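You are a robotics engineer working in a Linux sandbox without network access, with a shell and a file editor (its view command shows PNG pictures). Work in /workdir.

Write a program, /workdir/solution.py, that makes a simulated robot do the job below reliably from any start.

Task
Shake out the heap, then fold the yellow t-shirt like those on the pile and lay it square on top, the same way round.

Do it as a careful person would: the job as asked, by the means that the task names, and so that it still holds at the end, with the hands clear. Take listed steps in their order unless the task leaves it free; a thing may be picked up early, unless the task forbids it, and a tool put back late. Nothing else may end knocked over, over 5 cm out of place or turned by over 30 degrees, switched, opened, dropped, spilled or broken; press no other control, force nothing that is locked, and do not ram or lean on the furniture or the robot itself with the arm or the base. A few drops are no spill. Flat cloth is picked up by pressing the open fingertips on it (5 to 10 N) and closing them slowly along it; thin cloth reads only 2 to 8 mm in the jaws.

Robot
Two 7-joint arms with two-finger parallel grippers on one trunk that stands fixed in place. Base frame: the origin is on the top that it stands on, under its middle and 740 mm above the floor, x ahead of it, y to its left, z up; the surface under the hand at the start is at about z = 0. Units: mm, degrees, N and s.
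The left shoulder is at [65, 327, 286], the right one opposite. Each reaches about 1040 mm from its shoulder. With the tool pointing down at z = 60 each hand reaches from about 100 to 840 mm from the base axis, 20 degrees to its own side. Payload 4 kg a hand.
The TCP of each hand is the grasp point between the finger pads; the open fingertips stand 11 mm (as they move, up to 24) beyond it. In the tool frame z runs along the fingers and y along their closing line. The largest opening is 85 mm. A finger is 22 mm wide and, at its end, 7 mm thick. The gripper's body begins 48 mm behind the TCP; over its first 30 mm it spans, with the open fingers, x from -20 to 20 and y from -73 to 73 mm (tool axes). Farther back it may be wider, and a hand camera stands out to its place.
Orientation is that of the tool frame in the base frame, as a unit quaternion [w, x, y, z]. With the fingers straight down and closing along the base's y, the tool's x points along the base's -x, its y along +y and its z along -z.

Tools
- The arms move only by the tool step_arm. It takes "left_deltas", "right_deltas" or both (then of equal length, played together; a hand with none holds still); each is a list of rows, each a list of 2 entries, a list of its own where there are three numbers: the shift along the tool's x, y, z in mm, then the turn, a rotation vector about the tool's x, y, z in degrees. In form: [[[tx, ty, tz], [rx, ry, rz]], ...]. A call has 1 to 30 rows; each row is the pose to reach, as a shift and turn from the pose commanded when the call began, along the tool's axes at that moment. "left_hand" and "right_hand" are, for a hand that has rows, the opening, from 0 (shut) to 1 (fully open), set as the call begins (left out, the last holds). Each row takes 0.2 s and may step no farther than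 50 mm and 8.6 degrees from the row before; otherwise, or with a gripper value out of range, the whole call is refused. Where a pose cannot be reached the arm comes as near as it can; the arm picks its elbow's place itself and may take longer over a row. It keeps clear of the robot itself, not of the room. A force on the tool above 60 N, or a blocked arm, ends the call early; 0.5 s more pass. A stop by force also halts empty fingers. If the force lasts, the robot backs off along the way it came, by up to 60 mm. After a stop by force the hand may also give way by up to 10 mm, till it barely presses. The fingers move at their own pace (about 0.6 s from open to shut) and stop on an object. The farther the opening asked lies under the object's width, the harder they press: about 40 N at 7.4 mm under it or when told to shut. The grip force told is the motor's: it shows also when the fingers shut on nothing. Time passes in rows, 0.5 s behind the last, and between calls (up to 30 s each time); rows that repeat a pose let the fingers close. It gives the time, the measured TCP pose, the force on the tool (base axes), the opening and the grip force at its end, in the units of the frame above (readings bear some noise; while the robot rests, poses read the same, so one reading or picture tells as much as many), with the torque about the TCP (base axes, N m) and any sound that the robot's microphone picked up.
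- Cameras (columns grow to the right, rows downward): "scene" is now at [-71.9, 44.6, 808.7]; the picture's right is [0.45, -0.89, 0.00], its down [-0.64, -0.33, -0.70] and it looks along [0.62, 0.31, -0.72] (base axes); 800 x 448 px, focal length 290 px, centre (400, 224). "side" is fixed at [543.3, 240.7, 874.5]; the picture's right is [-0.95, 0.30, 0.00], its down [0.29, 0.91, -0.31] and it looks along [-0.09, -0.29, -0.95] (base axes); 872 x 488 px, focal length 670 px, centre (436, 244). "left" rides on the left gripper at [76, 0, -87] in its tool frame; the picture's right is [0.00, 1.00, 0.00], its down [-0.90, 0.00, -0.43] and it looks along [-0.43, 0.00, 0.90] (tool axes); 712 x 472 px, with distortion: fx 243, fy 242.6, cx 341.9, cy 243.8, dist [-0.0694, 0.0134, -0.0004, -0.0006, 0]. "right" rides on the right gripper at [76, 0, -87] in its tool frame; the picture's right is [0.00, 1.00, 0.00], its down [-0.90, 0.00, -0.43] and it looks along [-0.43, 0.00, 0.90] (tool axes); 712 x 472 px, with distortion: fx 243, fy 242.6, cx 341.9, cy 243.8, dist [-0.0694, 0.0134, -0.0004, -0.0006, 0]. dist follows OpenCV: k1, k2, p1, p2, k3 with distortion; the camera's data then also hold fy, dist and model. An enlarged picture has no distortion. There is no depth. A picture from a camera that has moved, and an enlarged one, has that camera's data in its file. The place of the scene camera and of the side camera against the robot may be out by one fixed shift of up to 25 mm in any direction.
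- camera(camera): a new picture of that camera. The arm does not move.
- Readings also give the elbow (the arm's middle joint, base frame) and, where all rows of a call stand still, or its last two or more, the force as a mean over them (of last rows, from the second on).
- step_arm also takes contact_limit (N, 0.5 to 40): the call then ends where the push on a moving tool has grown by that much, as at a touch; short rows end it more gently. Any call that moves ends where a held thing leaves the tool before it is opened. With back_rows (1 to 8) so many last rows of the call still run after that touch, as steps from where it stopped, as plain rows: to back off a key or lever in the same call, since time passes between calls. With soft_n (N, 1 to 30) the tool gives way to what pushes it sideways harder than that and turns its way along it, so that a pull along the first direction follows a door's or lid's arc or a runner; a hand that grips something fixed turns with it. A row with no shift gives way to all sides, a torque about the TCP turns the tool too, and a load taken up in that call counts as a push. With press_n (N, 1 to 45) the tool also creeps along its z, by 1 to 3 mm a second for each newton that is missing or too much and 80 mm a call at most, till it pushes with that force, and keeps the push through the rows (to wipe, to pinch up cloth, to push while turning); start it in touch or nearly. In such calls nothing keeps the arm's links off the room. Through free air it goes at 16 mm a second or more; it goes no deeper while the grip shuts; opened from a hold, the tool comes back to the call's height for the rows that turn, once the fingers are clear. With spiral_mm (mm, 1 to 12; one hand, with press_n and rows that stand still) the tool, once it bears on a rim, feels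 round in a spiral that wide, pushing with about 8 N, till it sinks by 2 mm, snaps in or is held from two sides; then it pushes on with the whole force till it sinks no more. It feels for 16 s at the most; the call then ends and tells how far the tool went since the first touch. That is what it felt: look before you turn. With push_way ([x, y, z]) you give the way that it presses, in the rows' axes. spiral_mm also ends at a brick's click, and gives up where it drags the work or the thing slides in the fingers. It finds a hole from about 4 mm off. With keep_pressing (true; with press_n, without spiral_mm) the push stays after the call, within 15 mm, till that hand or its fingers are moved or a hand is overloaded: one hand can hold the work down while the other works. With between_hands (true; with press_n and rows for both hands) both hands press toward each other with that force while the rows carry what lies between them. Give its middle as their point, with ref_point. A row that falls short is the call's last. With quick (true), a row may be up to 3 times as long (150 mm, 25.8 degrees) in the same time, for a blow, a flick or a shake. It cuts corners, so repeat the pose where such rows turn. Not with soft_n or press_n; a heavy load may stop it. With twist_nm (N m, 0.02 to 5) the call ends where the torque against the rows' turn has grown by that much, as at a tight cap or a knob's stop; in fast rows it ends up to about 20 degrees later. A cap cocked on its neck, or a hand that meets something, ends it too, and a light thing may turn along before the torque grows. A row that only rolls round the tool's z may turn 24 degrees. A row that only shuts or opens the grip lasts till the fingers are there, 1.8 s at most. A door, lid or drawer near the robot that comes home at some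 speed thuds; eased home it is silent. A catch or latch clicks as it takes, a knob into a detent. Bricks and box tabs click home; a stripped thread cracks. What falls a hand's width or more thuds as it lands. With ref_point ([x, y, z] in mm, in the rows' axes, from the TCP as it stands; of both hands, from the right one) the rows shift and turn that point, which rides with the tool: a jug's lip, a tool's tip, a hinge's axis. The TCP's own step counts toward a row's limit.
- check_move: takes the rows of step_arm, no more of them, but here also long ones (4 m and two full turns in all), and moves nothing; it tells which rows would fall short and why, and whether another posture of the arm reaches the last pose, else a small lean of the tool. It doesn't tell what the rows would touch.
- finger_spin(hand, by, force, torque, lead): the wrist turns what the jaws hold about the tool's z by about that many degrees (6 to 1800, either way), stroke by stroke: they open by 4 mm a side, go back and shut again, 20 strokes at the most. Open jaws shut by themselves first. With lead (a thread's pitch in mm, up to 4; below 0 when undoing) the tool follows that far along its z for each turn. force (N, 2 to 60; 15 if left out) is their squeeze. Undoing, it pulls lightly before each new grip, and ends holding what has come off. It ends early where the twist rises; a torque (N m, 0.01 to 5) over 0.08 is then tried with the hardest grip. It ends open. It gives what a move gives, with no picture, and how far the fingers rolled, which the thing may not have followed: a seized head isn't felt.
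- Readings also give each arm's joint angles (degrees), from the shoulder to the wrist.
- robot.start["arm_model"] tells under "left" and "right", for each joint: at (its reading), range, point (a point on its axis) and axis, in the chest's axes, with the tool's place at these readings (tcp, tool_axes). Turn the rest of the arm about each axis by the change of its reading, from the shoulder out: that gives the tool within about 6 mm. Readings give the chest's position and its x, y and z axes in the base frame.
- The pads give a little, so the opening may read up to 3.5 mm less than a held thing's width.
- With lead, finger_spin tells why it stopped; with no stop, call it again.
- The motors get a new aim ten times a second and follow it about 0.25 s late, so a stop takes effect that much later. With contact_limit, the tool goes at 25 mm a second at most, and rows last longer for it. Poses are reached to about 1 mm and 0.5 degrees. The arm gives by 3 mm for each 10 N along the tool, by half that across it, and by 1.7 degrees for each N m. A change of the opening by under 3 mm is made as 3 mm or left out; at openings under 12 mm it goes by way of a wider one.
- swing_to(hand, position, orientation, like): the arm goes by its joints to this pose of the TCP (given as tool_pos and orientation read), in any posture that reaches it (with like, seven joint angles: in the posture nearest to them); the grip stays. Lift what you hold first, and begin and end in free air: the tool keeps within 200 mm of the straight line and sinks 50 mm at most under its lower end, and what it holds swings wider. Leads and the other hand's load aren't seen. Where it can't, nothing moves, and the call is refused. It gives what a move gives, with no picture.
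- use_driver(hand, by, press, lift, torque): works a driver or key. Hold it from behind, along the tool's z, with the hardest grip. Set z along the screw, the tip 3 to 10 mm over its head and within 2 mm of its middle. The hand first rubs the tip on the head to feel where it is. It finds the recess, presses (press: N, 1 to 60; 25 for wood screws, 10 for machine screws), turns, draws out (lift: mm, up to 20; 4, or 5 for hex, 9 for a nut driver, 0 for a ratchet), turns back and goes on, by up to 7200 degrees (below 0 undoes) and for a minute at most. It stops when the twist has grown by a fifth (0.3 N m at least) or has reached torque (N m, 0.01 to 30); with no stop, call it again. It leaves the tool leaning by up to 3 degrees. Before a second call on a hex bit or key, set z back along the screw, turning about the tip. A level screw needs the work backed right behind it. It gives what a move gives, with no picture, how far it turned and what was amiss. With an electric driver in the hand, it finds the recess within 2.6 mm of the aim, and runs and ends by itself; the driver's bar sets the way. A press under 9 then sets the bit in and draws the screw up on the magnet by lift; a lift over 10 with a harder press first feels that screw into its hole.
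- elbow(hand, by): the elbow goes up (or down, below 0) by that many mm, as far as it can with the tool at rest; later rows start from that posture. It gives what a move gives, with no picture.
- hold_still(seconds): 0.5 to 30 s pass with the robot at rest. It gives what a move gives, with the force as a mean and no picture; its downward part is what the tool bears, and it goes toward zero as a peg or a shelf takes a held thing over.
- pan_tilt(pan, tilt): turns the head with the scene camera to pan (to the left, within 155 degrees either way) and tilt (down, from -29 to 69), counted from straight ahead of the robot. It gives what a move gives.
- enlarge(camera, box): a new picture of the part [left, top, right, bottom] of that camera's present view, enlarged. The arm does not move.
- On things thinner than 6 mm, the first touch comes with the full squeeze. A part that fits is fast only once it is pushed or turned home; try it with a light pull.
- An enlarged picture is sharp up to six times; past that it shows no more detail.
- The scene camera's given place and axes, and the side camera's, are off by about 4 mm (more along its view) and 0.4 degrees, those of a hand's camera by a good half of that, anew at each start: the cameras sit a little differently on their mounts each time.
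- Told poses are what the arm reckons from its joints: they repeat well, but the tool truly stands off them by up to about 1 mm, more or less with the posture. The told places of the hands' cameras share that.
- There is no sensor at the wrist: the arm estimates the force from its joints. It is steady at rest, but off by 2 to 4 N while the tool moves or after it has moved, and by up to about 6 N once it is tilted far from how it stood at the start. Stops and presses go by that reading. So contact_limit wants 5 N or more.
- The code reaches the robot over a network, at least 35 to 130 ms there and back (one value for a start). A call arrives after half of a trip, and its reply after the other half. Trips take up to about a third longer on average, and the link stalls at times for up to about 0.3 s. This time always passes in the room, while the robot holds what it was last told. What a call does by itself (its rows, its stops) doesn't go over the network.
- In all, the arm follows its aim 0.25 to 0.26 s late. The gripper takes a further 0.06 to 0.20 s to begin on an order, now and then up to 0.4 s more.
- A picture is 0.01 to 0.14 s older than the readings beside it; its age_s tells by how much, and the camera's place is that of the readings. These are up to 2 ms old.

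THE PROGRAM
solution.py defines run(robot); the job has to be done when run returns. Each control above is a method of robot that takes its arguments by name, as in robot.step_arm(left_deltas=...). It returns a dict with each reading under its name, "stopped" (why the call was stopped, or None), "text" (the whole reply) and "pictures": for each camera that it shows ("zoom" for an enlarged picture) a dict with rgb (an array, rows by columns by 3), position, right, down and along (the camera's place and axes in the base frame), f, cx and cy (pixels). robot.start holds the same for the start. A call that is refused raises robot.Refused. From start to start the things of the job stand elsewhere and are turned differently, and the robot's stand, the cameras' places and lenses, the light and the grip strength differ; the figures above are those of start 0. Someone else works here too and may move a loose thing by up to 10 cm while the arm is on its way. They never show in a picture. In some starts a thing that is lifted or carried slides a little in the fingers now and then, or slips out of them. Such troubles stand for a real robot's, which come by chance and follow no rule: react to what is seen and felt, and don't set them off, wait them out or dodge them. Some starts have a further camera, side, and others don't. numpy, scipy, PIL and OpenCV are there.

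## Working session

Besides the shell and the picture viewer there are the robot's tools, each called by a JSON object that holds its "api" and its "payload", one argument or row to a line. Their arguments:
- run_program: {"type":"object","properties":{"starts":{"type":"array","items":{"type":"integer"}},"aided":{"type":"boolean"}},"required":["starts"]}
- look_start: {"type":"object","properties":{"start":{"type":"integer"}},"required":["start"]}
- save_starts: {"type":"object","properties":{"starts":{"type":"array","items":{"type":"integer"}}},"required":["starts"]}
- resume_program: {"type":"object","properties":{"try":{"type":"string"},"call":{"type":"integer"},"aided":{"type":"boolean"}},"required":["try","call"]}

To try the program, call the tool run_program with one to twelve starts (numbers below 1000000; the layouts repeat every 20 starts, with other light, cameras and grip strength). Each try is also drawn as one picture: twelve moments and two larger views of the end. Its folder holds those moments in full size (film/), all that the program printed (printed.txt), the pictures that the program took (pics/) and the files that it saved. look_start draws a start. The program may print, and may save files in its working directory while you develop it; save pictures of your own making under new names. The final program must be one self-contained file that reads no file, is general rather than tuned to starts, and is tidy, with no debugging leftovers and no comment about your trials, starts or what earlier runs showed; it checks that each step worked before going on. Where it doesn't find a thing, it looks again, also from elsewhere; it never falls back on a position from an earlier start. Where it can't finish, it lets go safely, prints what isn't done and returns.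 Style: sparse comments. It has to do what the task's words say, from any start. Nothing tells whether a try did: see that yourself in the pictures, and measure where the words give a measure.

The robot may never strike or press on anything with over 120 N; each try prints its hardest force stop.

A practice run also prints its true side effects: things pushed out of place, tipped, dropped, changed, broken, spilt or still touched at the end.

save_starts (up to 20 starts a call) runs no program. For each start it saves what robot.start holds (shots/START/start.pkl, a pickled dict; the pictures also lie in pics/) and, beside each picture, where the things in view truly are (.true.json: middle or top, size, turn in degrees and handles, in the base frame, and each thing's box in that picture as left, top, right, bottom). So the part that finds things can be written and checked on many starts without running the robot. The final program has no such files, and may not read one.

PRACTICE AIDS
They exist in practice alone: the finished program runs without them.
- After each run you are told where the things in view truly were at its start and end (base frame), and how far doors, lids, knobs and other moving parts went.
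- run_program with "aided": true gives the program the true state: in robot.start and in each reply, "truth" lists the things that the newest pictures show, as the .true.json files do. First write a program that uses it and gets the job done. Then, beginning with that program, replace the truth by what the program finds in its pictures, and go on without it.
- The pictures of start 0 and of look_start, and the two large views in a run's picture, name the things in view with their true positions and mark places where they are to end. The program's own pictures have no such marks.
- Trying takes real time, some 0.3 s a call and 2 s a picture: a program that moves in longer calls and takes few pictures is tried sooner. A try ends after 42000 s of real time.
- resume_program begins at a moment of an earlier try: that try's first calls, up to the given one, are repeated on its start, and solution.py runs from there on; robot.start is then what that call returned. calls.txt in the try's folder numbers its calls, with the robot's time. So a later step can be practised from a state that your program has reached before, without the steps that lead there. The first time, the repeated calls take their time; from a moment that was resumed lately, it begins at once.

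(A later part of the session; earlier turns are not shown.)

```bash
cd /workdir && sed -n 280,405p src/job.py
```

```text
            if len(points) > (4000 if on_pile else 1000):
                sight = self.look(points.mean(0), 10)
                return self.take_middle(sight, sight.points.mean(0))
        if not on_pile:
            raise Stuck('the shirt is not on the table')
        hand = self.nearest_hand(centre)
        self.go({OTHER[hand]: self.rest(OTHER[hand])}, step=100)
        self.pinch({hand: self.stance(hand, centre, [arms.heading(hand, centre)])}, {hand: room.pile.frame.x * 3}, room.top + 10, 46)

    def take_tail(self, hold_on):
        """Lifts the shirt and draws it out on the table, then pinches the end that trails last."""
        arms, room, (hand,) = self.arms, self.room, self.gripping
        top, low, tails = (590, 210, (130, 270)) if hold_on else (390, 110, (240, 330))
        end, tails = vec(0, DRAG, low), [vec(0, y, 0) for y in tails]
        spots = [(('alone', hand), vec(0, 0), 1), (('alone', hand), end, .5), (('low', hand), end, .5)]
        spots += [('flat', vec(x, y), .15) for x in (-110, -40, 40, 110) for y in np.linspace(tails[0][1] - 70, DRAG, 6)]
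        pairs = [(end, tail) if hand == LEFT else (tail, end) for tail in tails] if hold_on else []
        plans = {h: room.place(spots + [(('pinch', h), tail, 1) for tail in tails], pairs, [1]) for h in ([OTHER[hand]] if hold_on else HANDS)}
        taker = min(plans, key=lambda h: plans[h][0] + 8 * (h == LEFT))
        line = plans[taker][1]
        log('plan tail', hand, taker, round(plans[taker][0], 1), line.origin, round(bearing(line.y)))  #DEV
        yaws = bearing(line.y) + vec(0, 180)
        yaw, _ = self.wrist(hand, yaws + (0 if hold_on else 90), line(0, 0), later=line(0, DRAG))
        self.go({hand: arms.at(hand, z=max(arms.pose[hand][2], top * .6)), OTHER[hand]: self.rest(OTHER[hand])},
                {hand: pose(line(0, 0), top, yaw)}, step=70, grip={OTHER[hand]: 85})
        arms.raise_elbow(hand)
        # The tip trails only if it is dragged as it lands.
        self.go({hand: arms.at(hand, line(0, 330), top - 160)}, {hand: arms.at(hand, line(0, DRAG), low)})
        if not hold_on:
            self.drop(hand)
        other, centre = arms.pose[hand] if hold_on else self.rest(OTHER[taker]), line.place(np.mean(tails, 0)[:2])
        self.go({taker: arms.viewpoint(taker, centre, 280, other), OTHER[taker]: other}, step=100)
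        sight = Sight([arms.picture(taker)], room, centre, 6, 300)
        dump(sight)  #DEV
        points = sight.points[line.local(sight.points)[:, 1] < DRAG - (170 if hold_on else 50)]
        if len(points) < 100:
            self.corner[hand] = None
            raise Lost('no end of the shirt lies within reach')
        far = norm(points - line(0, DRAG)) - 4 * np.maximum(room.cost(('pinch', taker), points) - 20, 0)
        spot, inward, _ = sight.end(points[far.argmax()])
        stances = [self.stance(taker, spot, options) for options in (yaws, yaws[:1], yaws[1:])]
        self.pinch({taker: max(stances, key=lambda p: min(arms.gap({taker: at_height(p, 100)}), 30))}, {taker: inward}, thickness=5, opening=46)
        self.corner[taker] = SHOULDER if not hold_on else HEM if self.corner[hand][1] > MIDDLE else SLEEVE

    def stretch(self, z):
        """Draws the held edge taut; gives the span at which it hangs straight."""
        self.go(self.pair(middle(self.arms.pose), z, 590), step=25, contact_limit=6)
        return np.clip(self.span() - 14 - .25 * max(self.span() - 430, 0), 250, 530)

    def shake(self, z, span, size):
        centre, flick = middle(self.arms.pose), across(unit(apart(self.arms.pose))) * size
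        up, down = self.pair(centre + flick, z + 1.2 * size, span - 10), self.pair(centre - flick, z - size / 3, span - 10)
        self.go(up, down, down, up, up, down, down, up, up, self.pair(centre, z, span), step=140)

    def spread(self, lay, depth, span=None, shake=45, keep=None):
        """Shakes the held shirt out and draws it down along the frame's -x, so that it trails flat; gives the span."""
        z = depth + 45
        self.carry(lay(depth * .6, 0), z, span or max(self.span() - 20, 260), lay.y)
        if span is None:
            self.shake(z, self.stretch(z), shake)
            span = self.stretch(z)
        else:
            self.shake(z, span, shake)
        log('span', round(span))  #DEV
        self.go(self.pair(lay(depth + 50, 0), depth + 10, span), step=70)
        slack = span - max(span - 400, 0) / 7
        low = max(10, self.room.floor(np.linspace(lay(10, -span / 2), lay(10, span / 2), 30)).max())
        self.go(self.pair(lay(25, 0), low + 12, slack), self.pair(lay(0, 0), low, slack))
        self.release([h for h in HANDS if h != keep], slide=-lay.x * 42)
        return span

    def plan(self, left, right, senses, then, sag=0):
        """Where to lay the shirt by these two points, so that one of the pairs in then can be taken next; and the cost."""
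        key = str((left, right, senses, then))
        if key not in self.plans:
            hung, half = hanging(left, right), norm(left - right) / 2
            depth = hung.local(OUTLINE)[:, 0].max() + sag

            def laid(point):
                x, y = hung.local(point)
                return vec(abs(x + sag * max(1 - (y / half) ** 4, 0)) - PLEAT, y, 0)

            def place(pair):
                hands = [((kind, h), p, 1) for kind, places in (('low', low), ('high', high), ('pinch', pair)) for h, p in zip(HANDS, places)]
                return self.room.place(spots + hands, [low, high, pair], senses)

            low, high = ([vec(x, s * half, z) for s in (1, -1)] for x, z in ((-20, 10), (depth + 50, depth + 10)))
            spots = [('lie', laid(point), .25 if point[1] < 330 else .12) for point in PARTS]
            spots += [('over', laid(point), 1 / len(WEIGHT)) for point in WEIGHT]
            spots += [('rim', laid(point), .3 if abs(point[0]) < 210 else .1) for point in RIM]
            spots += [('taut', vec(x, y), .3) for x in (-25, 10) for y in np.linspace(-half - 20, half + 20, 9)]
            self.plans[key] = min((place([laid(point) for point in pair]) for pair in then), key=lambda plan: plan[0])
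        return self.plans[key]

    def spread_by_ends(self, keep):
        """Most often these are a sleeve and the hem's far corner. One hand holds on."""
        grips = [SLEEVE if self.corner[h][1] > MIDDLE else HEM * [-1, 1] for h in HANDS]
        then = [grip if h == keep else ARM * [-1, 1] for h, grip in zip(HANDS, grips)]
        cost, lay = self.plan(*grips, (1, -1), [then], sag=50)
        log('plan ends', keep, round(cost, 1), lay.origin, round(bearing(lay.x)), lay.sense)  #DEV
        span = self.spread(lay, 370, keep=keep)
        return Shirt(self.look(lay(160, 0)), lay, span)

    def reach_cost(self, left, right):
        return sum(self.room.cost(('pinch', h), xy) for h, xy in zip(HANDS, (left, right))) + self.room.crowding(vec(left, 0), vec(right, 0))

    def holds(self, shirt):
        return shirt.holds({h: self.arms.pose[h][:2] for h in self.gripping}) if shirt.fit > .8 else []

    def let_go(self, lay):
        if self.gripping:
            self.release(list(self.gripping), slide=-lay.x * 42)

    def take_pair(self, left, right, lay):
        """Pinches two holds, with the jaws across the line between them."""
        line, half = bearing(left.place - right.place), norm(left.point - right.point) / 2
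        turn = wrap(bearing(lay.y) - 90) - wrap(line - 90)
        holds = {h: (hold, lay(0, s * half)) for h, hold, s in zip(HANDS, (left, right), (1, -1)) if hold.hand is None}
        options = []
        for yaws in itertools.product((line, line + 180), repeat=len(holds)):
            choice = [(h, hold.place, [yaw], turn, later) for (h, (hold, later)), yaw in zip(holds.items(), yaws)]
            spots = {h: self.stance(h, *rest) for h, *rest in choice}
            twists = vec(*[self.wrist(h, yaw, xy, *rest)[1] for h, xy, yaw, *rest in choice])
            options.append((twists.sum() / 100 + short(-twists, -WRIST_PLAY).sum() / 4 + short(self.arms.gap(spots), 35), spots))
        spots = min(options, key=lambda option: option[0])[1]
        flat = all(hold.flat for hold, _ in holds.values())
```

```bash
cd /workdir && cat src/shirt.py
```

```text
# ---------------------------------------------------------------- the shirt

# The flat shirt: x from its middle line, y from the hem to the collar.
HALF = np.array([(176, 0), (178, 291), (222, 276), (275, 371), (150, 438), (66, 468), (52, 479)], float)
OUTLINE = np.vstack([HALF, (0, 467), HALF[::-1] * [-1, 1]])
BODY, MIDDLE = 176.0, 238.0  # half the width, and where it is folded in half
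PRINT, LETTERS, NECK = vec(0, 295), vec(0, 260), vec(0, 470)
HEM, SLEEVE, ARM, SHOULDER = vec(155, 21), vec(245, 361), vec(200, 387), vec(135, 421)
# Where the shirt can be held, and how poor a hold that is.
HOLDS = (ARM, 0), (HEM, 1), (SLEEVE, 2), (vec(155, 75), 5)
WAIST = np.array([(140, MIDDLE + 3), (-140, MIDDLE + 3)])
OPENING = 38.0  # of the jaws, for a pinch
PLEAT = OPENING / 2  # cloth that a pinch takes up on either side
SIDE_CREASE = 104.0  # from the shirt's middle line
SHEET = Grid((0, MIDDLE), 440, 3)

Hold = collections.namedtuple('Hold', 'point place inward flat flaw hand', defaults=[True, 0, None])


class Lost(Exception):
    pass


class Shape:
    """An outline that can be matched to the cloth's rim."""

    def __init__(self, polygon):
        inside = SHEET.fill(polygon)
        self.field = SHEET.res * (ndi.distance_transform_edt(~inside) - ndi.distance_transform_edt(inside))
        self.field -= np.sign(self.field) * SHEET.res / 2
        self.edge = SHEET.xy[inside & (self.field > -2)]
        self.core = SHEET.xy[::3, ::3][self.field[::3, ::3] < -12]

    def outside(self, xy):
        return ndi.map_coordinates(self.field, SHEET.cell(np.atleast_2d(xy)).T[::-1], order=1, mode='nearest')

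    def match(self, rim, flaps, hinge):
        """Moves two flaps, joined loosely at the hinge's points, until their common outline runs along the rim."""
        pivot = rim.mean(0)

        def moved(p):
            turns = [np.array([way(a), way(a + 90)]) for a in p[4:]]
            return [Frame((f.origin - pivot) @ turn + pivot + shift, *f.axes @ turn) for f, turn, shift in zip(flaps, turns, (p[:2], p[2:4]))]

        def misfit(p):
            a, b = moved(p)
            return vec(np.minimum(self.outside(a.local(rim)), self.outside(b.local(rim))), *[*(a.place(hinge) - b.place(hinge)) / 3] * 12)

        best = np.full(6, .1)
        for scale in (15, 5):
            best = optimize.least_squares(misfit, best, loss='cauchy', f_scale=scale, x_scale=10, max_nfev=30).x
        return moved(best)


FLAT = Shape(OUTLINE)


class Sight:
    """The hands' pictures merged into one view of the cloth from above, at height z."""

    def __init__(self, pics, room, centre, z, half=440):
        self.grid = grid = Grid(centre, half, 2.5)
        slant, cloth, self.ink, self.rough = np.full(grid.xy.shape[:2], np.inf), False, 0, 0
        for pic in pics:
            eye = vec(pic['position'])
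            rgb, seen = look_down(pic, grid, z)
            angle = norm(grid.xy - eye[:2]) / eye[2]
            take = seen & (angle < slant) & (room.pile.sight_gap(eye, grid.xy, z) > 12)
            found = solid(yellow(rgb), 1)
            slant, cloth = np.where(take, angle, slant), np.where(take, found, cloth)
            self.ink = np.where(take, ink(rgb, found, grid.res), self.ink)
            shade = np.log(rgb[..., 0].astype(np.float32) + 5)
            self.rough = np.where(take, cv2.GaussianBlur(shade, (0, 0), 4) - cv2.GaussianBlur(shade, (0, 0), 1), self.rough)
        self.known = np.isfinite(slant) & (room.inside(grid.xy) > 0)
        parts, _ = ndi.label(morph(cloth & self.known, cv2.MORPH_OPEN, 2))
        areas = np.bincount(parts.ravel()) * grid.res ** 2
        areas[0] = 0
        self.cloth = cloth & self.known & morph(areas[parts] > max(1200, areas.max() / 8), cv2.MORPH_DILATE, 4)
        self.bare = self.known & ~self.cloth
        rim = self.cloth & morph(self.bare, cv2.MORPH_DILATE, 1)
        self.points, self.rim = grid.xy[self.cloth], grid.xy[rim]
        self.from_rim = ndi.distance_transform_edt(~rim) * grid.res

    def read(self, image, xy):
        column, row = np.moveaxis(self.grid.cell(xy), -1, 0)
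        return ndi.map_coordinates(image.astype(np.float32), np.atleast_1d(row, column), order=0)

    def traced(self, line, slack=9):
        """The share of these places that the cloth's rim runs along."""
        return np.mean((self.read(self.from_rim, line) < slack) & (self.read(self.known, line) > 0))

    def crossed(self, line, slack=14):
        """The share of these places that are in view but far from the cloth's rim."""
        return np.mean((self.read(self.from_rim, line) > slack) & (self.read(self.known, line) > 0))

    def end(self, tip):
        """Where to pinch an end of the cloth, the direction inward, and how blunt or hidden that end is."""
        near = self.points[norm(self.points - tip) < 45]
        inward = unit(near.mean(0) - tip)
        hidden = 1 - self.read(self.bare, tip - inward * 10)[0]
        return tip + inward * 20, inward, len(near) * self.grid.res ** 2 / 300 + 30 * hidden

    def print_near(self, xy):
        """The middle of the print, if it shows near this place."""
        weights = self.ink[self.cloth] * (norm(self.points - xy) < 110)
        log('   ink', round(weights.sum() * 6.25))  #DEV
        return weights @ self.points / weights.sum() if weights.sum() * self.grid.res ** 2 > 170 else None

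    def lettering(self, frame):
        """How far along this frame the print's row of letters lies from its place, or nought if it does not show."""
        x, y = frame.local(self.points).T
        weights = self.ink[self.cloth] * np.clip(np.abs(x) - 15, 0, 25) * (np.abs(x) < 70)
        rows = ndi.gaussian_filter1d(np.histogram(y - LETTERS[1], np.arange(-40.5, 41), weights=weights)[0], 5)
        log('   letters', rows.argmax() - 40, round(rows.max()))  #DEV
        return (rows.argmax() - 40) * (rows.max() > 70)

    def neckline(self, frame, near):
        """The middle of the front's deep neckline in this frame, if its seam shows all round."""
        seams = ndi.maximum_filter(np.clip(self.rough, 0, .02), 3) * morph(self.cloth, cv2.MORPH_ERODE, 2)
        seams = seams - np.median(seams[self.cloth])
        arc, places = way(np.linspace(198, 342, 30)).T, Grid(near, 45, 3).xy.reshape(-1, 1, 2)
        arcs = [(arc * size) @ [way(turn), way(turn + 90)] for size in ((62, 64), (70, 62), (78, 60)) for turn in (-12, 0, 12)]
        shown = np.array([self.read(seams, frame.place(places + arc)).reshape(-1, 6, 5).mean(2) for arc in arcs])
        log('   neck', round(shown.min(2).max() * 1000, 1))  #DEV
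        return places[(shown.min(2) + shown.mean(2))[1].argmax(), 0] if shown.min(2).max() > .012 else None


def hanging(left, right):
    """The shirt's frame as it hangs from these two points: y toward the left hand, x down its longer flap."""
    middle, line = (left + right) / 2, unit(left - right)
    depths = (OUTLINE - middle) @ across(line)
    return Frame(middle, across(line) * (1 if depths.max() > -depths.min() - 4 * np.sign(across(line)[1]) else -1), line)


def single(hung, point, from_crease=45, from_flap=15):
    """Whether this point lies clear of the crease and of the other flap."""
    x, y = hung.local(point)
    return abs(x) > from_crease and FLAT.outside(hung(-x, y))[0] > from_flap


class Shirt:
    """Explains a sight as the shirt, doubled over between two grips. Its frame places the flap that trails farther."""

    def __init__(self, sight, lay, span, meant=None):
        self.sight, self.lay = sight, lay
        raster = Grid((220, 0), 390, 6)
        places = lay.place(raster.xy)
        cloth = sight.read(sight.cloth, places) > 0
        weight = sight.read(sight.known, places) * np.clip((raster.xy[..., 0] + 30) / 110, .2, 1)

        def overlap(grips, shift):
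            moved, flaps = Frame(shift[:2], way(shift[2]), way(shift[2] + 90)), hanging(*grips).local(OUTLINE)
            model = raster.fill(moved.place(flaps)) | raster.fill(moved.place(flaps * [-1, 1]))
            model &= raster.xy[..., 0] > min(shift[0], -10) - 10
            return weight[model & cloth].sum() / (weight[model | cloth].sum() + 1)

        def refine(grips):
            shift, best = start, overlap(grips, start)
            for step in (16, 16, 16, 8, 8, 4):
                for change in np.vstack([np.eye(3), -np.eye(3)]) * [step, step, step / 4]:
                    score = overlap(grips, shift + change)
                    if score > best:
                        shift, best = shift + change, score
            return best, grips, shift

        ring = cv2.findContours((FLAT.field < -18).astype(np.uint8), cv2.RETR_EXTERNAL, cv2.CHAIN_APPROX_NONE)[0][0]
        ring, start = SHEET.place(ring[::8, 0]), vec(-20, 0, 0)
        pairs = [(a, b) for a in ring[ring[:, 0] >= 0] for b in ring if abs(norm(a - b) - np.clip(span, 150, 520)) < 50]
        pairs = sorted(pairs, key=lambda grips: -overlap(grips, start))[:16] + ([meant] if meant else [])
        self.fit, self.grips, shift = max(map(refine, pairs), key=lambda r: r[0] + .05 * (r[1] is meant))
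        self.hung, moved = hanging(*self.grips), Frame(shift[:2], way(shift[2]), way(shift[2] + 90))
        flaps = [lay.place(moved.place(self.hung.local(np.eye(3)[:, 1:]) * [side, 1])) for side in (1, -1)]
        self.flaps = [Frame(origin, x - origin, y - origin) for origin, x, y in flaps]
        rim = sight.rim[lay.local(sight.rim)[:, 0] > 40][::3]
        if len(rim) > 30:
            self.flaps = FLAT.match(rim, self.flaps, np.array(self.grips))
        self.frame = self.flaps[0]

    def trails(self, point):
        return self.hung.local(point)[0] > 0

    def flap(self, point):
        return self.flaps[0 if self.trails(point) else 1]

    def edge_near(self, point, radius=50):
        return self.flap(point).place(FLAT.edge[norm(FLAT.edge - point) < radius])

    def face_up(self, expected=None):
        """Whether the longer flap lies face up."""
        if self.sight.print_near(self.flap(PRINT).place(PRINT)) is not None:
            return self.trails(PRINT)
        if single(self.hung, LETTERS, 35, 10) and self.sight.read(self.sight.cloth, self.flap(LETTERS).place(LETTERS))[0]:
            return not self.trails(LETTERS)
        if self.sight.neckline(self.flap(NECK), NECK) is not None:
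            return self.trails(NECK)
        return not self.trails(NECK) if expected is None else expected

    def holds(self, held):
        """Where the shirt can be taken: parts that lie flat and clear, and the two ends that it was laid by."""
        found = []
        for point, flaw in [(p * [side, 1], flaw) for p, flaw in HOLDS for side in (1, -1)]:
            edge, flap = self.edge_near(point), self.flap(point)
            if single(self.hung, point) and self.sight.traced(edge) > .45 + self.sight.crossed(edge):
                found.append(Hold(point, flap.place(point), unit((vec(0, MIDDLE) - point) @ flap.axes), True, flaw + 3 * (not self.trails(point))))
        points = self.sight.points[self.lay.local(self.sight.points)[:, 0] < 70]
        for hand, grip, sign in zip(HANDS, self.grips, (1, -1)):
            corner = min(HEM, SLEEVE, key=lambda corner: norm(corner - np.abs(grip))) * [np.sign(grip[0]), 1]
            if hand in held:
                found.append(Hold(grip, held[hand], None, False, (norm(corner - grip) / 35) ** 2, hand))
            elif norm(corner - grip) < 70 and len(points):
                spot, inward, blunt = self.sight.end(points[np.argmax(points @ (sign * self.lay.y - .3 * self.lay.x))])
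                if blunt < 10:
                    found.append(Hold(corner, spot, inward, False, 7))
        return found

    def waist(self):
        """The two holds at the waist, if it lies flat and clear."""
        sight, frame, core = self.sight, self.frame, FLAT.core[self.hung.local(FLAT.core)[:, 0] > 45]
        if self.fit < .85 or not all(self.trails(w) and single(self.hung, w, 10, -10) for w in WAIST):
            return None
        bare = sight.read(sight.bare, frame.place(core))
        band = (np.abs(core[:, 1] - MIDDLE + 40) < 90) & (np.abs(core[:, 0]) < BODY - 15)
        seams = [frame.place(np.linspace((side * BODY, 70), (side * BODY, MIDDLE), 50)) for side in (1, -1)]
        log('   waist', np.round([bare.mean(), bare[band].mean(), *map(sight.traced, seams), *map(sight.crossed, seams)], 2).tolist())  #DEV
        if bare.mean() > .14 or bare[band].mean() > .04 or max(map(sight.crossed, seams)) > .45 or max(map(sight.traced, seams)) < .25:
            return None
        if max(sight.traced(frame.place(FLAT.edge[norm(FLAT.edge - (0, y)) < 150])) for y in (0, 2 * MIDDLE)) < .3:
            frame = Frame(frame(0, sight.lettering(frame)), frame.x, frame.y)
        x, y = frame.local(sight.rim).T
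        holds = []
        for point, side in zip(WAIST, (1, -1)):
            beyond = (side * x - BODY)[(np.abs(side * x - BODY) < 16) & (np.abs(y - MIDDLE + 25) < 45)]
            holds.append(Hold(point, frame.place(point) + side * frame.x * (np.median(beyond) if len(beyond) > 12 else 0), -side * frame.x))
        return holds


class Halved:
    """The shirt as it lies folded in half: its frame has y from the crease to the collar's middle."""

    def __init__(self, sight, lay):
        self.sight, self.frame = sight, None
        x, y = lay.local(sight.rim).T
        x, y = (c[(np.abs(x + PLEAT) < 60) & (np.abs(y) < 125)] for c in (x, y))
        self.mark = sight.print_near(lay(PRINT[1] - MIDDLE - PLEAT, 0))
        if self.mark is not None and len(x) > 40:
            slope, offset = stats.siegelslopes(x, y)
            up = unit(lay.x - slope * lay.y)
            frame = Frame(self.mark - up * ((self.mark - lay(offset, 0)) @ up), -across(up), up)
            neck = sight.neckline(frame, NECK - (0, MIDDLE))
            self.skew = 0 if neck is None else neck[0]
            self.frame = Frame(frame(self.skew, 0), frame.x, frame.y)
            local = self.frame.local(sight.points)
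            self.length = np.percentile(local[np.abs(local[:, 0]) < SIDE_CREASE, 1], 99.7)

    def edge(self, y, half):
        return self.frame.place(np.linspace((-half, y), (half, y), 60))

    def neat(self):
        sight, frame = self.sight, self.frame
        if frame is None:
            return False
        x, y = frame.local(sight.points).T
        sides = frame.place(np.array([(side * (SIDE_CREASE + 22), y) for side in (1, -1) for y in range(15, 200, 10)]))
        plain = (np.abs(x) < SIDE_CREASE - 8) & (y > 12) & (y < 200) & (np.hypot(x, y - MIDDLE) > 82) & ((np.abs(x) > 70) | (y > 128))
        wrinkled, narrow = np.mean(sight.rough[sight.cloth][plain] > .03), sight.read(sight.bare, sides).mean()
        crease, hem = sight.crossed(self.edge(0, SIDE_CREASE + 15), 9), sight.crossed(self.edge(self.length - 10, SIDE_CREASE), 16)
        log('   halved', frame.origin, round(bearing(frame.y)), 'length', round(self.length), 'skew', self.skew, 'mark', frame.local(self.mark)[1].round(), np.round([narrow, crease, hem, wrinkled, np.percentile(sight.rough[sight.cloth][plain], 98)], 3).tolist())  #DEV
        return (abs(self.length - MIDDLE - 4) < 17 and abs(frame.local(self.mark)[1] + MIDDLE - PRINT[1]) < 13
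                and abs(self.skew) < 22 and narrow < .1 and crease < .2 and hem < .4 and wrinkled < .05)
```

```bash
cd /workdir && cat src/vision.py src/room.py
```

```text
# ---------------------------------------------------------------- pictures

def project(pic, pts):
    d = np.asarray(pts, float) - pic['position']
    z = d @ pic['along']
    x, y = d @ pic['right'] / np.maximum(z, 1), d @ pic['down'] / np.maximum(z, 1)
    ok = z > 10
    if pic.get('dist') is not None:
        k1, k2, p1, p2, k3 = pic['dist']
        r = np.minimum(x * x + y * y, 5)
        ok &= r < 5
        s = 1 + r * (k1 + r * (k2 + r * k3))
        x, y = x * s + 2 * p1 * x * y + p2 * (r + 2 * x * x), y * s + p1 * (r + 2 * y * y) + 2 * p2 * x * y
    u, v = pic['cx'] + pic['f'] * x, pic['cy'] + pic.get('fy', pic['f']) * y
    return np.where(ok, u, -1e4), np.where(ok, v, -1e4)


def sample(pic, pts, image=None):
    """The picture's values at these places, and whether each is in view."""
    image = pic['rgb'] if image is None else image
    u, v = project(pic, pts)
    seen = (u > 1) & (v > 1) & (u < image.shape[1] - 1) & (v < image.shape[0] - 1)
    u, v = (np.clip(c - .5, -9, 9999).astype(np.float32) for c in (u, v))
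    return cv2.remap(image, u, v, cv2.INTER_LINEAR, borderMode=cv2.BORDER_REPLICATE), seen


class Grid:
    """A level raster: columns along the heading, rows along the heading plus 90 degrees."""

    def __init__(self, centre, half, res, heading=0.0):
        self.centre, self.res = np.array(centre[:2], float), res
        self.axes = np.array([way(heading), way(heading + 90)])
        self.n = int(half / res)
        k = np.arange(-self.n, self.n + 1)
        self.xy = self.place(np.stack(np.meshgrid(k, k), -1) + self.n)

    def place(self, cell):
        return self.centre + (np.asarray(cell, float) - self.n) * self.res @ self.axes

    def cell(self, xy):
        return (np.asarray(xy, float)[..., :2] - self.centre) @ self.axes.T / self.res + self.n

    def at(self, z):
        return np.dstack([self.xy, np.broadcast_to(z, self.xy.shape[:2])])

    def fill(self, polygon):
        mask = np.zeros(self.xy.shape[:2], np.uint8)
        return cv2.fillPoly(mask, [np.round(self.cell(polygon) * 8).astype(np.int32)], 1, shift=3) > 0


def disc(radius):
    n = 2 * int(round(radius)) + 1
    return cv2.getStructuringElement(cv2.MORPH_ELLIPSE, (n, n))


def morph(mask, op, radius):
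    return cv2.morphologyEx(mask.astype(np.uint8), op, disc(radius)) > 0


def hsv(rgb):
    return np.moveaxis(cv2.cvtColor(rgb.astype(np.float32) / 255, cv2.COLOR_RGB2HSV), -1, 0)


def yellow(rgb):
    hue, saturation, value = hsv(rgb)
    return (hue > 27) & (hue < 64) & (saturation > .4) & (value > .12)


def on_hand(pic):
    return pic.get('dist') is not None


def covered(pic):
    """Pixels of a hand camera's picture that its own gripper or the other arm covers."""
    rows, cols = pic['rgb'].shape[:2]
    x, y = np.meshgrid((np.arange(cols) - pic['cx']) / pic['f'], (np.arange(rows) - pic['cy']) / pic['f'])
    fingers = (np.abs(x) > .28 - .25 * (y - .1)) & (np.abs(x) < .52 + 1.6 * (y - .1)) & (y > .08)
    mask = ((fingers | (y > .55)) & on_hand(pic)).astype(np.uint8)
    for centre, radius in zip(*pic.get('other arm', ())):
        u, v = project(pic, centre)
        if u > -1e4:
            cv2.circle(mask, (int(u), int(v)), int(1.15 * radius * pic['f'] / ((centre - pic['position']) @ pic['along'])), 1, -1)
    return mask


def look_down(pic, grid, z):
    """The picture laid on a level at height z, and where it shows that level."""
    rgb, seen = sample(pic, grid.at(z))
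    hidden, _ = sample(pic, grid.at(z), covered(pic))
    return rgb, seen & (hidden == 0)


def find_table(pics):
    """The table's outline, as the outward normals of its four edges and their offsets."""
    grid = Grid((250, 0), 900, 4)
    near = norm(grid.xy - (220, 0)) < 220
    votes, slopes = [], []
    for pic in pics:
        rgb, seen = look_down(pic, grid, 0)
        seen &= ~morph(yellow(rgb), cv2.MORPH_DILATE, 4) & (norm(grid.xy - pic['position'][:2]) < 1.6 * pic['position'][2])
        if (near & seen).sum() < 300:
            continue
        log = np.log(pic['rgb'].astype(np.float32) + 10)
        grey = log.mean(2)
        grain = cv2.medianBlur(np.abs(cv2.GaussianBlur(grey, (0, 0), .7) - cv2.GaussianBlur(grey, (0, 0), 2)), 5)
        tone = np.dstack([cv2.GaussianBlur(log - grey[..., None], (0, 0), 1.2), grey * .1, np.minimum(grain, .02) * 3])
        tone = np.dstack([sample(pic, grid.at(0), tone[..., i].copy())[0] for i in range(5)])
        apart = norm(tone - np.median(tone[near & seen], axis=0))
        votes.append(np.where(seen, np.clip(2 - apart / .03, 0, 1), np.nan))
        if on_hand(pic):
            slopes.append((seen, np.gradient(ndi.gaussian_filter(tone[..., :4], (1, 1, 0)), axis=(1, 0))))
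    known = np.isfinite(votes).any(0)
    places, top = grid.xy[known], np.nanmean(np.array(votes)[:, known], 0) - .6

    def outline(heading):
        normals = np.array([way(heading + 90 * k) for k in range(4)])
        reach = places[::3] @ normals.T
        offsets, total = np.full(4, 200.0), 0
        for k in list(range(4)) * 3:
            within = np.delete(reach < offsets, k, 1).all(1)
            gain = np.cumsum(np.bincount(((reach[within, k] + 2000) / 4).astype(int), top[::3][within], 1000))
            offsets[k], total = (550 + gain[550:].argmax() + 1) * 4 - 2000, gain[550:].max()
        return total, heading, offsets

    def first_edge(heading, offsets, k):
        """The innermost straight step in tone that the hands' pictures share."""
        normals = np.array([way(heading + 90 * i) for i in range(4)])
        reach = grid.xy @ normals.T
        within = np.delete(reach < offsets - 20, k, 2).all(2) & (reach[..., k] > 200)
        steps = []
        for seen, (dx, dy) in slopes:
            line = (reach[within & seen, k] / 3).astype(int)
            slope = (dx * normals[k, 0] + dy * normals[k, 1])[within & seen]
            count = np.bincount(line, minlength=600)
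            steps.append(np.where(count > 25, norm(np.stack([np.bincount(line, s, 600) for s in slope.T], 1)) / (count + 1), np.nan))
        shared = np.isfinite(steps).sum(0) > 1
        step = np.zeros(600)
        step[shared] = np.exp(np.nanmean(np.log(np.array(steps)[:, shared] + 1e-4), 0))
        step[int(offsets[k] / 3) + 12:] = 0
        if step.max() < .003:
            return 0, offsets[k]
        first = np.argmax(step > max(.003, .5 * step.max()))
        return step.max(), (first + step[first:first + 6].argmax() + .5) * 3

    _, heading, offsets = max((outline(a) for a in np.arange(0, 90, 3.0)), key=lambda o: o[0])
    edges = {turn: np.array([first_edge(turn, offsets, k) for k in range(4)]) for turn in heading + np.arange(-3, 3.1, 1)}
    heading = max(edges, key=lambda turn: edges[turn][:, 0].sum())
    return np.array([way(heading + 90 * k) for k in range(4)]), edges[heading][:, 1]


# ---------------------------------------------------------------- table and pile

class Frame:
    """Level axes, of either handedness."""

    def __init__(self, origin, x, y):
        self.origin, self.x, self.y, self.axes = origin, x, y, np.array([x, y])
        self.sense = np.sign(across(x) @ y)

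    def __call__(self, x, y):
        return self.origin + x * self.x + y * self.y

    def place(self, xy):
        return self.origin + xy @ self.axes

    def local(self, xy):
        return (xy - self.origin) @ self.axes.T


class Pile:
    """A box whose frame has y toward the collar."""

    def __init__(self, x, y, heading, width, length, height):
        self.frame = Frame(vec(x, y), way(heading - 90), way(heading))
        self.size, self.height = vec(width, length), height
        self.mark, self.sticking_out = None, 0.0

    def distance(self, xy):
        beyond = np.abs(self.frame.local(xy)) - self.size / 2
        return norm(np.maximum(beyond, 0)) + np.minimum(beyond.max(-1), 0)

    def sight_gap(self, eye, xy, z=0.0):
        """How far the lines from the eye to these places at height z pass beside the pile."""
        levels = (eye[2] - np.linspace(8, self.height, 4)) / (eye[2] - z)
        return np.min([self.distance(eye[:2] + (xy - eye[:2]) * k) for k in levels], 0)


def solid(mask, radius):
    return morph(ndi.binary_fill_holes(morph(mask, cv2.MORPH_CLOSE, radius)), cv2.MORPH_OPEN, 1)


def ink(rgb, cloth, res):
    """How strongly each cell of the cloth is printed on: darker and greyer than the cloth around it."""
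    usual = cv2.medianBlur(rgb, 2 * int(22 / res) + 1).astype(np.float32) + 5
    rgb = rgb.astype(np.float32) + 5
    greyer = cv2.GaussianBlur(rgb[..., 2] / rgb[..., 0] - usual[..., 2] / usual[..., 0], (0, 0), 2.5 / res)
    darker = 1 - rgb[..., 0] / usual[..., 0]
    return morph(cloth, cv2.MORPH_ERODE, 9 / res) * np.clip((darker - .04) / .06, 0, 1) * np.clip((greyer - .005 - .15 * darker) / .015, 0, 1)


def find_pile(pics, inside, old=None):
    """The folded pile: the squarest yellow thing on the table, with the print at the end away from its collar."""
    grid = Grid((350, 0), 800, 4) if old is None else Grid(old.frame.origin, 280, 4)
    views = [look_down(pic, grid, 35) for pic in pics]
    shown = sum(seen * 1.0 for _, seen in views)
    cloth = sum((solid(yellow(rgb), 1) & seen) * 1.0 for rgb, seen in views) > .7 * shown
    depth = ndi.distance_transform_edt(solid(cloth & (inside(grid.xy) > 0), 1)) * grid.res
    cores, count = ndi.label(depth > 65)
    best = (.8, None)
    for core in range(1, count + 1):
        blob = (ndi.distance_transform_edt(cores != core) * grid.res < 90) & (depth > 0)
        box = cv2.minAreaRect(grid.xy[morph(blob, cv2.MORPH_OPEN, 4)].astype(np.float32))
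        if min(box[1]) > 165:
            best = max(best, (blob.sum() * grid.res ** 2 / np.prod(np.add(box[1], grid.res)), box), key=lambda b: b[0])
    if best[1] is None:
        return None
    centre, (length, width), heading = best[1]
    return fit_pile(pics, Pile(*centre, heading, width, length, 40 if old is None else old.height))


def fit_pile(pics, guess):
    """Takes the height from the print's parallax, the box from its outline, and the way round from the print's place."""
    grid = Grid(guess.frame.origin, 240, 2)
    rims, prints = [], []
    for pic in filter(on_hand, pics):
        eye = vec(pic['position'])
        rgb, seen = look_down(pic, grid, guess.height)
        cloth = solid(yellow(rgb), 2)
        rim = grid.xy[cloth & ~morph(cloth, cv2.MORPH_ERODE, 1) & morph(seen, cv2.MORPH_ERODE, 3)][::3]
        rims.append((eye, rim[np.abs(guess.sight_gap(eye, rim, guess.height)) < 25]))
        top = guess.distance(grid.xy) < -5
        if (cloth & seen)[top].mean() > .85:
            prints.append((eye, cv2.GaussianBlur(ink(rgb, cloth & seen & top, grid.res), (0, 0), 1.2)))
    if not prints or sum(len(rim) for _, rim in rims) < 100 or max(p.sum() for _, p in prints) < 5:
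        return None

    def printed(z):
        cells = [grid.cell(eye[:2] + (grid.xy - eye[:2]) * (eye[2] - guess.height) / (eye[2] - z)) for eye, _ in prints]
        return np.array([cv2.remap(p, c.astype(np.float32), None, cv2.INTER_LINEAR) for (_, p), c in zip(prints, cells)])

    def agreement(z):
        layers = printed(z)
        return (layers.sum(0) ** 2).sum() / (layers ** 2).sum()

    def misfit(p):
        return vec(*[Pile(*p, height).sight_gap(eye, rim, guess.height) for eye, rim in rims])

    height = guess.height if len(prints) < 2 else max(np.arange(16, 90, 2.0), key=agreement)
    start = vec(guess.frame.origin, bearing(guess.frame.y), guess.size)
    x, y, heading, width, length = box = optimize.least_squares(misfit, start, loss='cauchy', f_scale=5, max_nfev=25).x
    mark = grid.xy.reshape(-1, 2)[cv2.GaussianBlur(printed(height).sum(0), (0, 0), 12).argmax()]
    quarter = int(np.round(wrap(bearing(vec(x, y) - mark) - heading) / 90))
    pile = Pile(x, y, heading + 90 * quarter, *((length, width) if quarter % 2 else (width, length)), height)
    pile.mark, pile.sticking_out = mark, np.percentile(misfit(box), 99)
    return pile


def short(value, wanted):
    return (np.maximum(wanted - value, 0) / 10) ** 2


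def crossing(line):
    """What it costs to have the left hand this far from the right one."""
    return short(-abs(wrap(bearing(line) - 90)), -45 - norm(line) / 12) * 2


class Room:
    """The free table, as maps of what it costs to put cloth or a hand at each place."""

    def __init__(self, table, arms):
        self.normals, self.offsets = table
        self.arms, self.bases = arms, {h: arms.shoulder[h][:2] for h in HANDS}
        self.grid = Grid((300, 0), 1250, 5)
        self.pile, self.top, self.maps = None, 0.0, {}
        self.whim, self.chance = 0.0, np.random.default_rng(0)

    def inside(self, xy):
        return (self.offsets - xy @ self.normals.T).min(-1)

    def rest(self, hand):
        return self.bases[hand] + way(25 if hand == LEFT else -25) * 410

    def put_pile(self, pile):
        self.pile, xy = pile, self.grid.xy
        edge, beside, mast = self.inside(xy), pile.distance(xy), norm(xy)
        out = {h: norm(xy - self.bases[h]) for h in HANDS}
        posts = np.minimum(mast - 10, np.minimum(*out.values())) - 48
        roomy = .004 * (short(edge, 90) + short(beside, 110))
        maps = {'lie': .07 * short(edge, 5) + .3 * short(edge, -110) + short(beside, 5) + .5 * short(posts, 0) + roomy,
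                'flat': short(edge, 8) + short(beside, 22) + short(posts, 15) + roomy,
                'over': np.clip((20 - edge) / 50, 0, 1) / .06,
                'taut': short(beside, 22) + short(posts, 0),
                'rim': short(beside, 32)}
        for h in HANDS:
            aside = np.abs(bearing((xy - self.bases[h]).T).T)
            body = short(mast, 170) + short(out[OTHER[h]], 160) + short(out[h], 170) + 9 * short(-aside, -66)
            maps['high', h] = body + .03 * short(-out[h], -720)
            resting = np.linspace(self.bases[OTHER[h]], self.rest(OTHER[h]), 6)
            maps['alone', h] = maps['high', h] + .3 * short(np.min([norm(xy - p) for p in resting], 0), 200)
            maps['low', h] = body + .05 * short(out[h], 260) + .05 * short(-out[h], -730) + .05 * short(beside, 35)
            maps['pinch', h] = (body + .08 * short(out[h], 270) + .08 * short(-out[h], -700) + short(-out[h], -820)
                                + short(edge, 30) + short(beside, 48) + roomy)
        self.maps = {kind: values.astype(np.float32) for kind, values in maps.items()}

    def cost(self, kind, xy):
        column, row = np.clip(np.round(self.grid.cell(xy)).astype(int), 0, 2 * self.grid.n).T
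        return self.maps[kind][row, column]

    def crowding(self, left, right):
        """What it costs to have the fingertips at these two points."""
        yaw = bearing(left - right)
        gap = self.arms.gap({LEFT: pose(left, left[2], wrap(yaw)), RIGHT: pose(right, right[2], wrap(yaw + 180))})
        return crossing((left - right)[:2]) + .6 * short(gap, 50)

    def place(self, spots, pairs, senses):
        """The cheapest frame and its cost, for a list of (map, point, weight) and pairs of places of the two hands in it."""
        n, options = self.grid.n, []
        for angle, sense in itertools.product(np.arange(0, 360, 5.0), senses):
            axes = np.array([-sense * across(way(angle)), way(angle)])
            if sum(crossing((left - right)[:2] @ axes) for left, right in pairs) > 30:
                continue
            sums = [self.whim * self.chance.random(), 0]
            for kind, point, weight in spots:
                column, row = n + np.round(point[:2] @ axes / self.grid.res).astype(int)
                sums[kind == 'over'] += weight * self.maps[kind][row - 110:row + 111:2, column - 70:column + 91:2]
            # A shirt slides off once enough of it hangs over the table's edge.
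            total = sums[0] + sums[1] ** 3
            row, column = np.unravel_index(total.argmin(), total.shape)
            options.append((total.min(), Frame(self.grid.place((n - 70 + 2 * column, n - 110 + 2 * row)), *axes)))
        best = np.inf, None
        for cost, frame in sorted(options, key=lambda option: option[0]):
            if cost < best[0]:
                cost += sum(self.crowding(*[vec(frame.place(p[:2]), p[2]) for p in pair]) for pair in pairs)
                best = min(best, (cost, frame), key=lambda option: option[0])
        return best

    def floor(self, xy):
        """The lowest safe height of the fingertips."""
        return np.interp(self.pile.distance(xy), [18, 30], [self.top + 14, -30])
```

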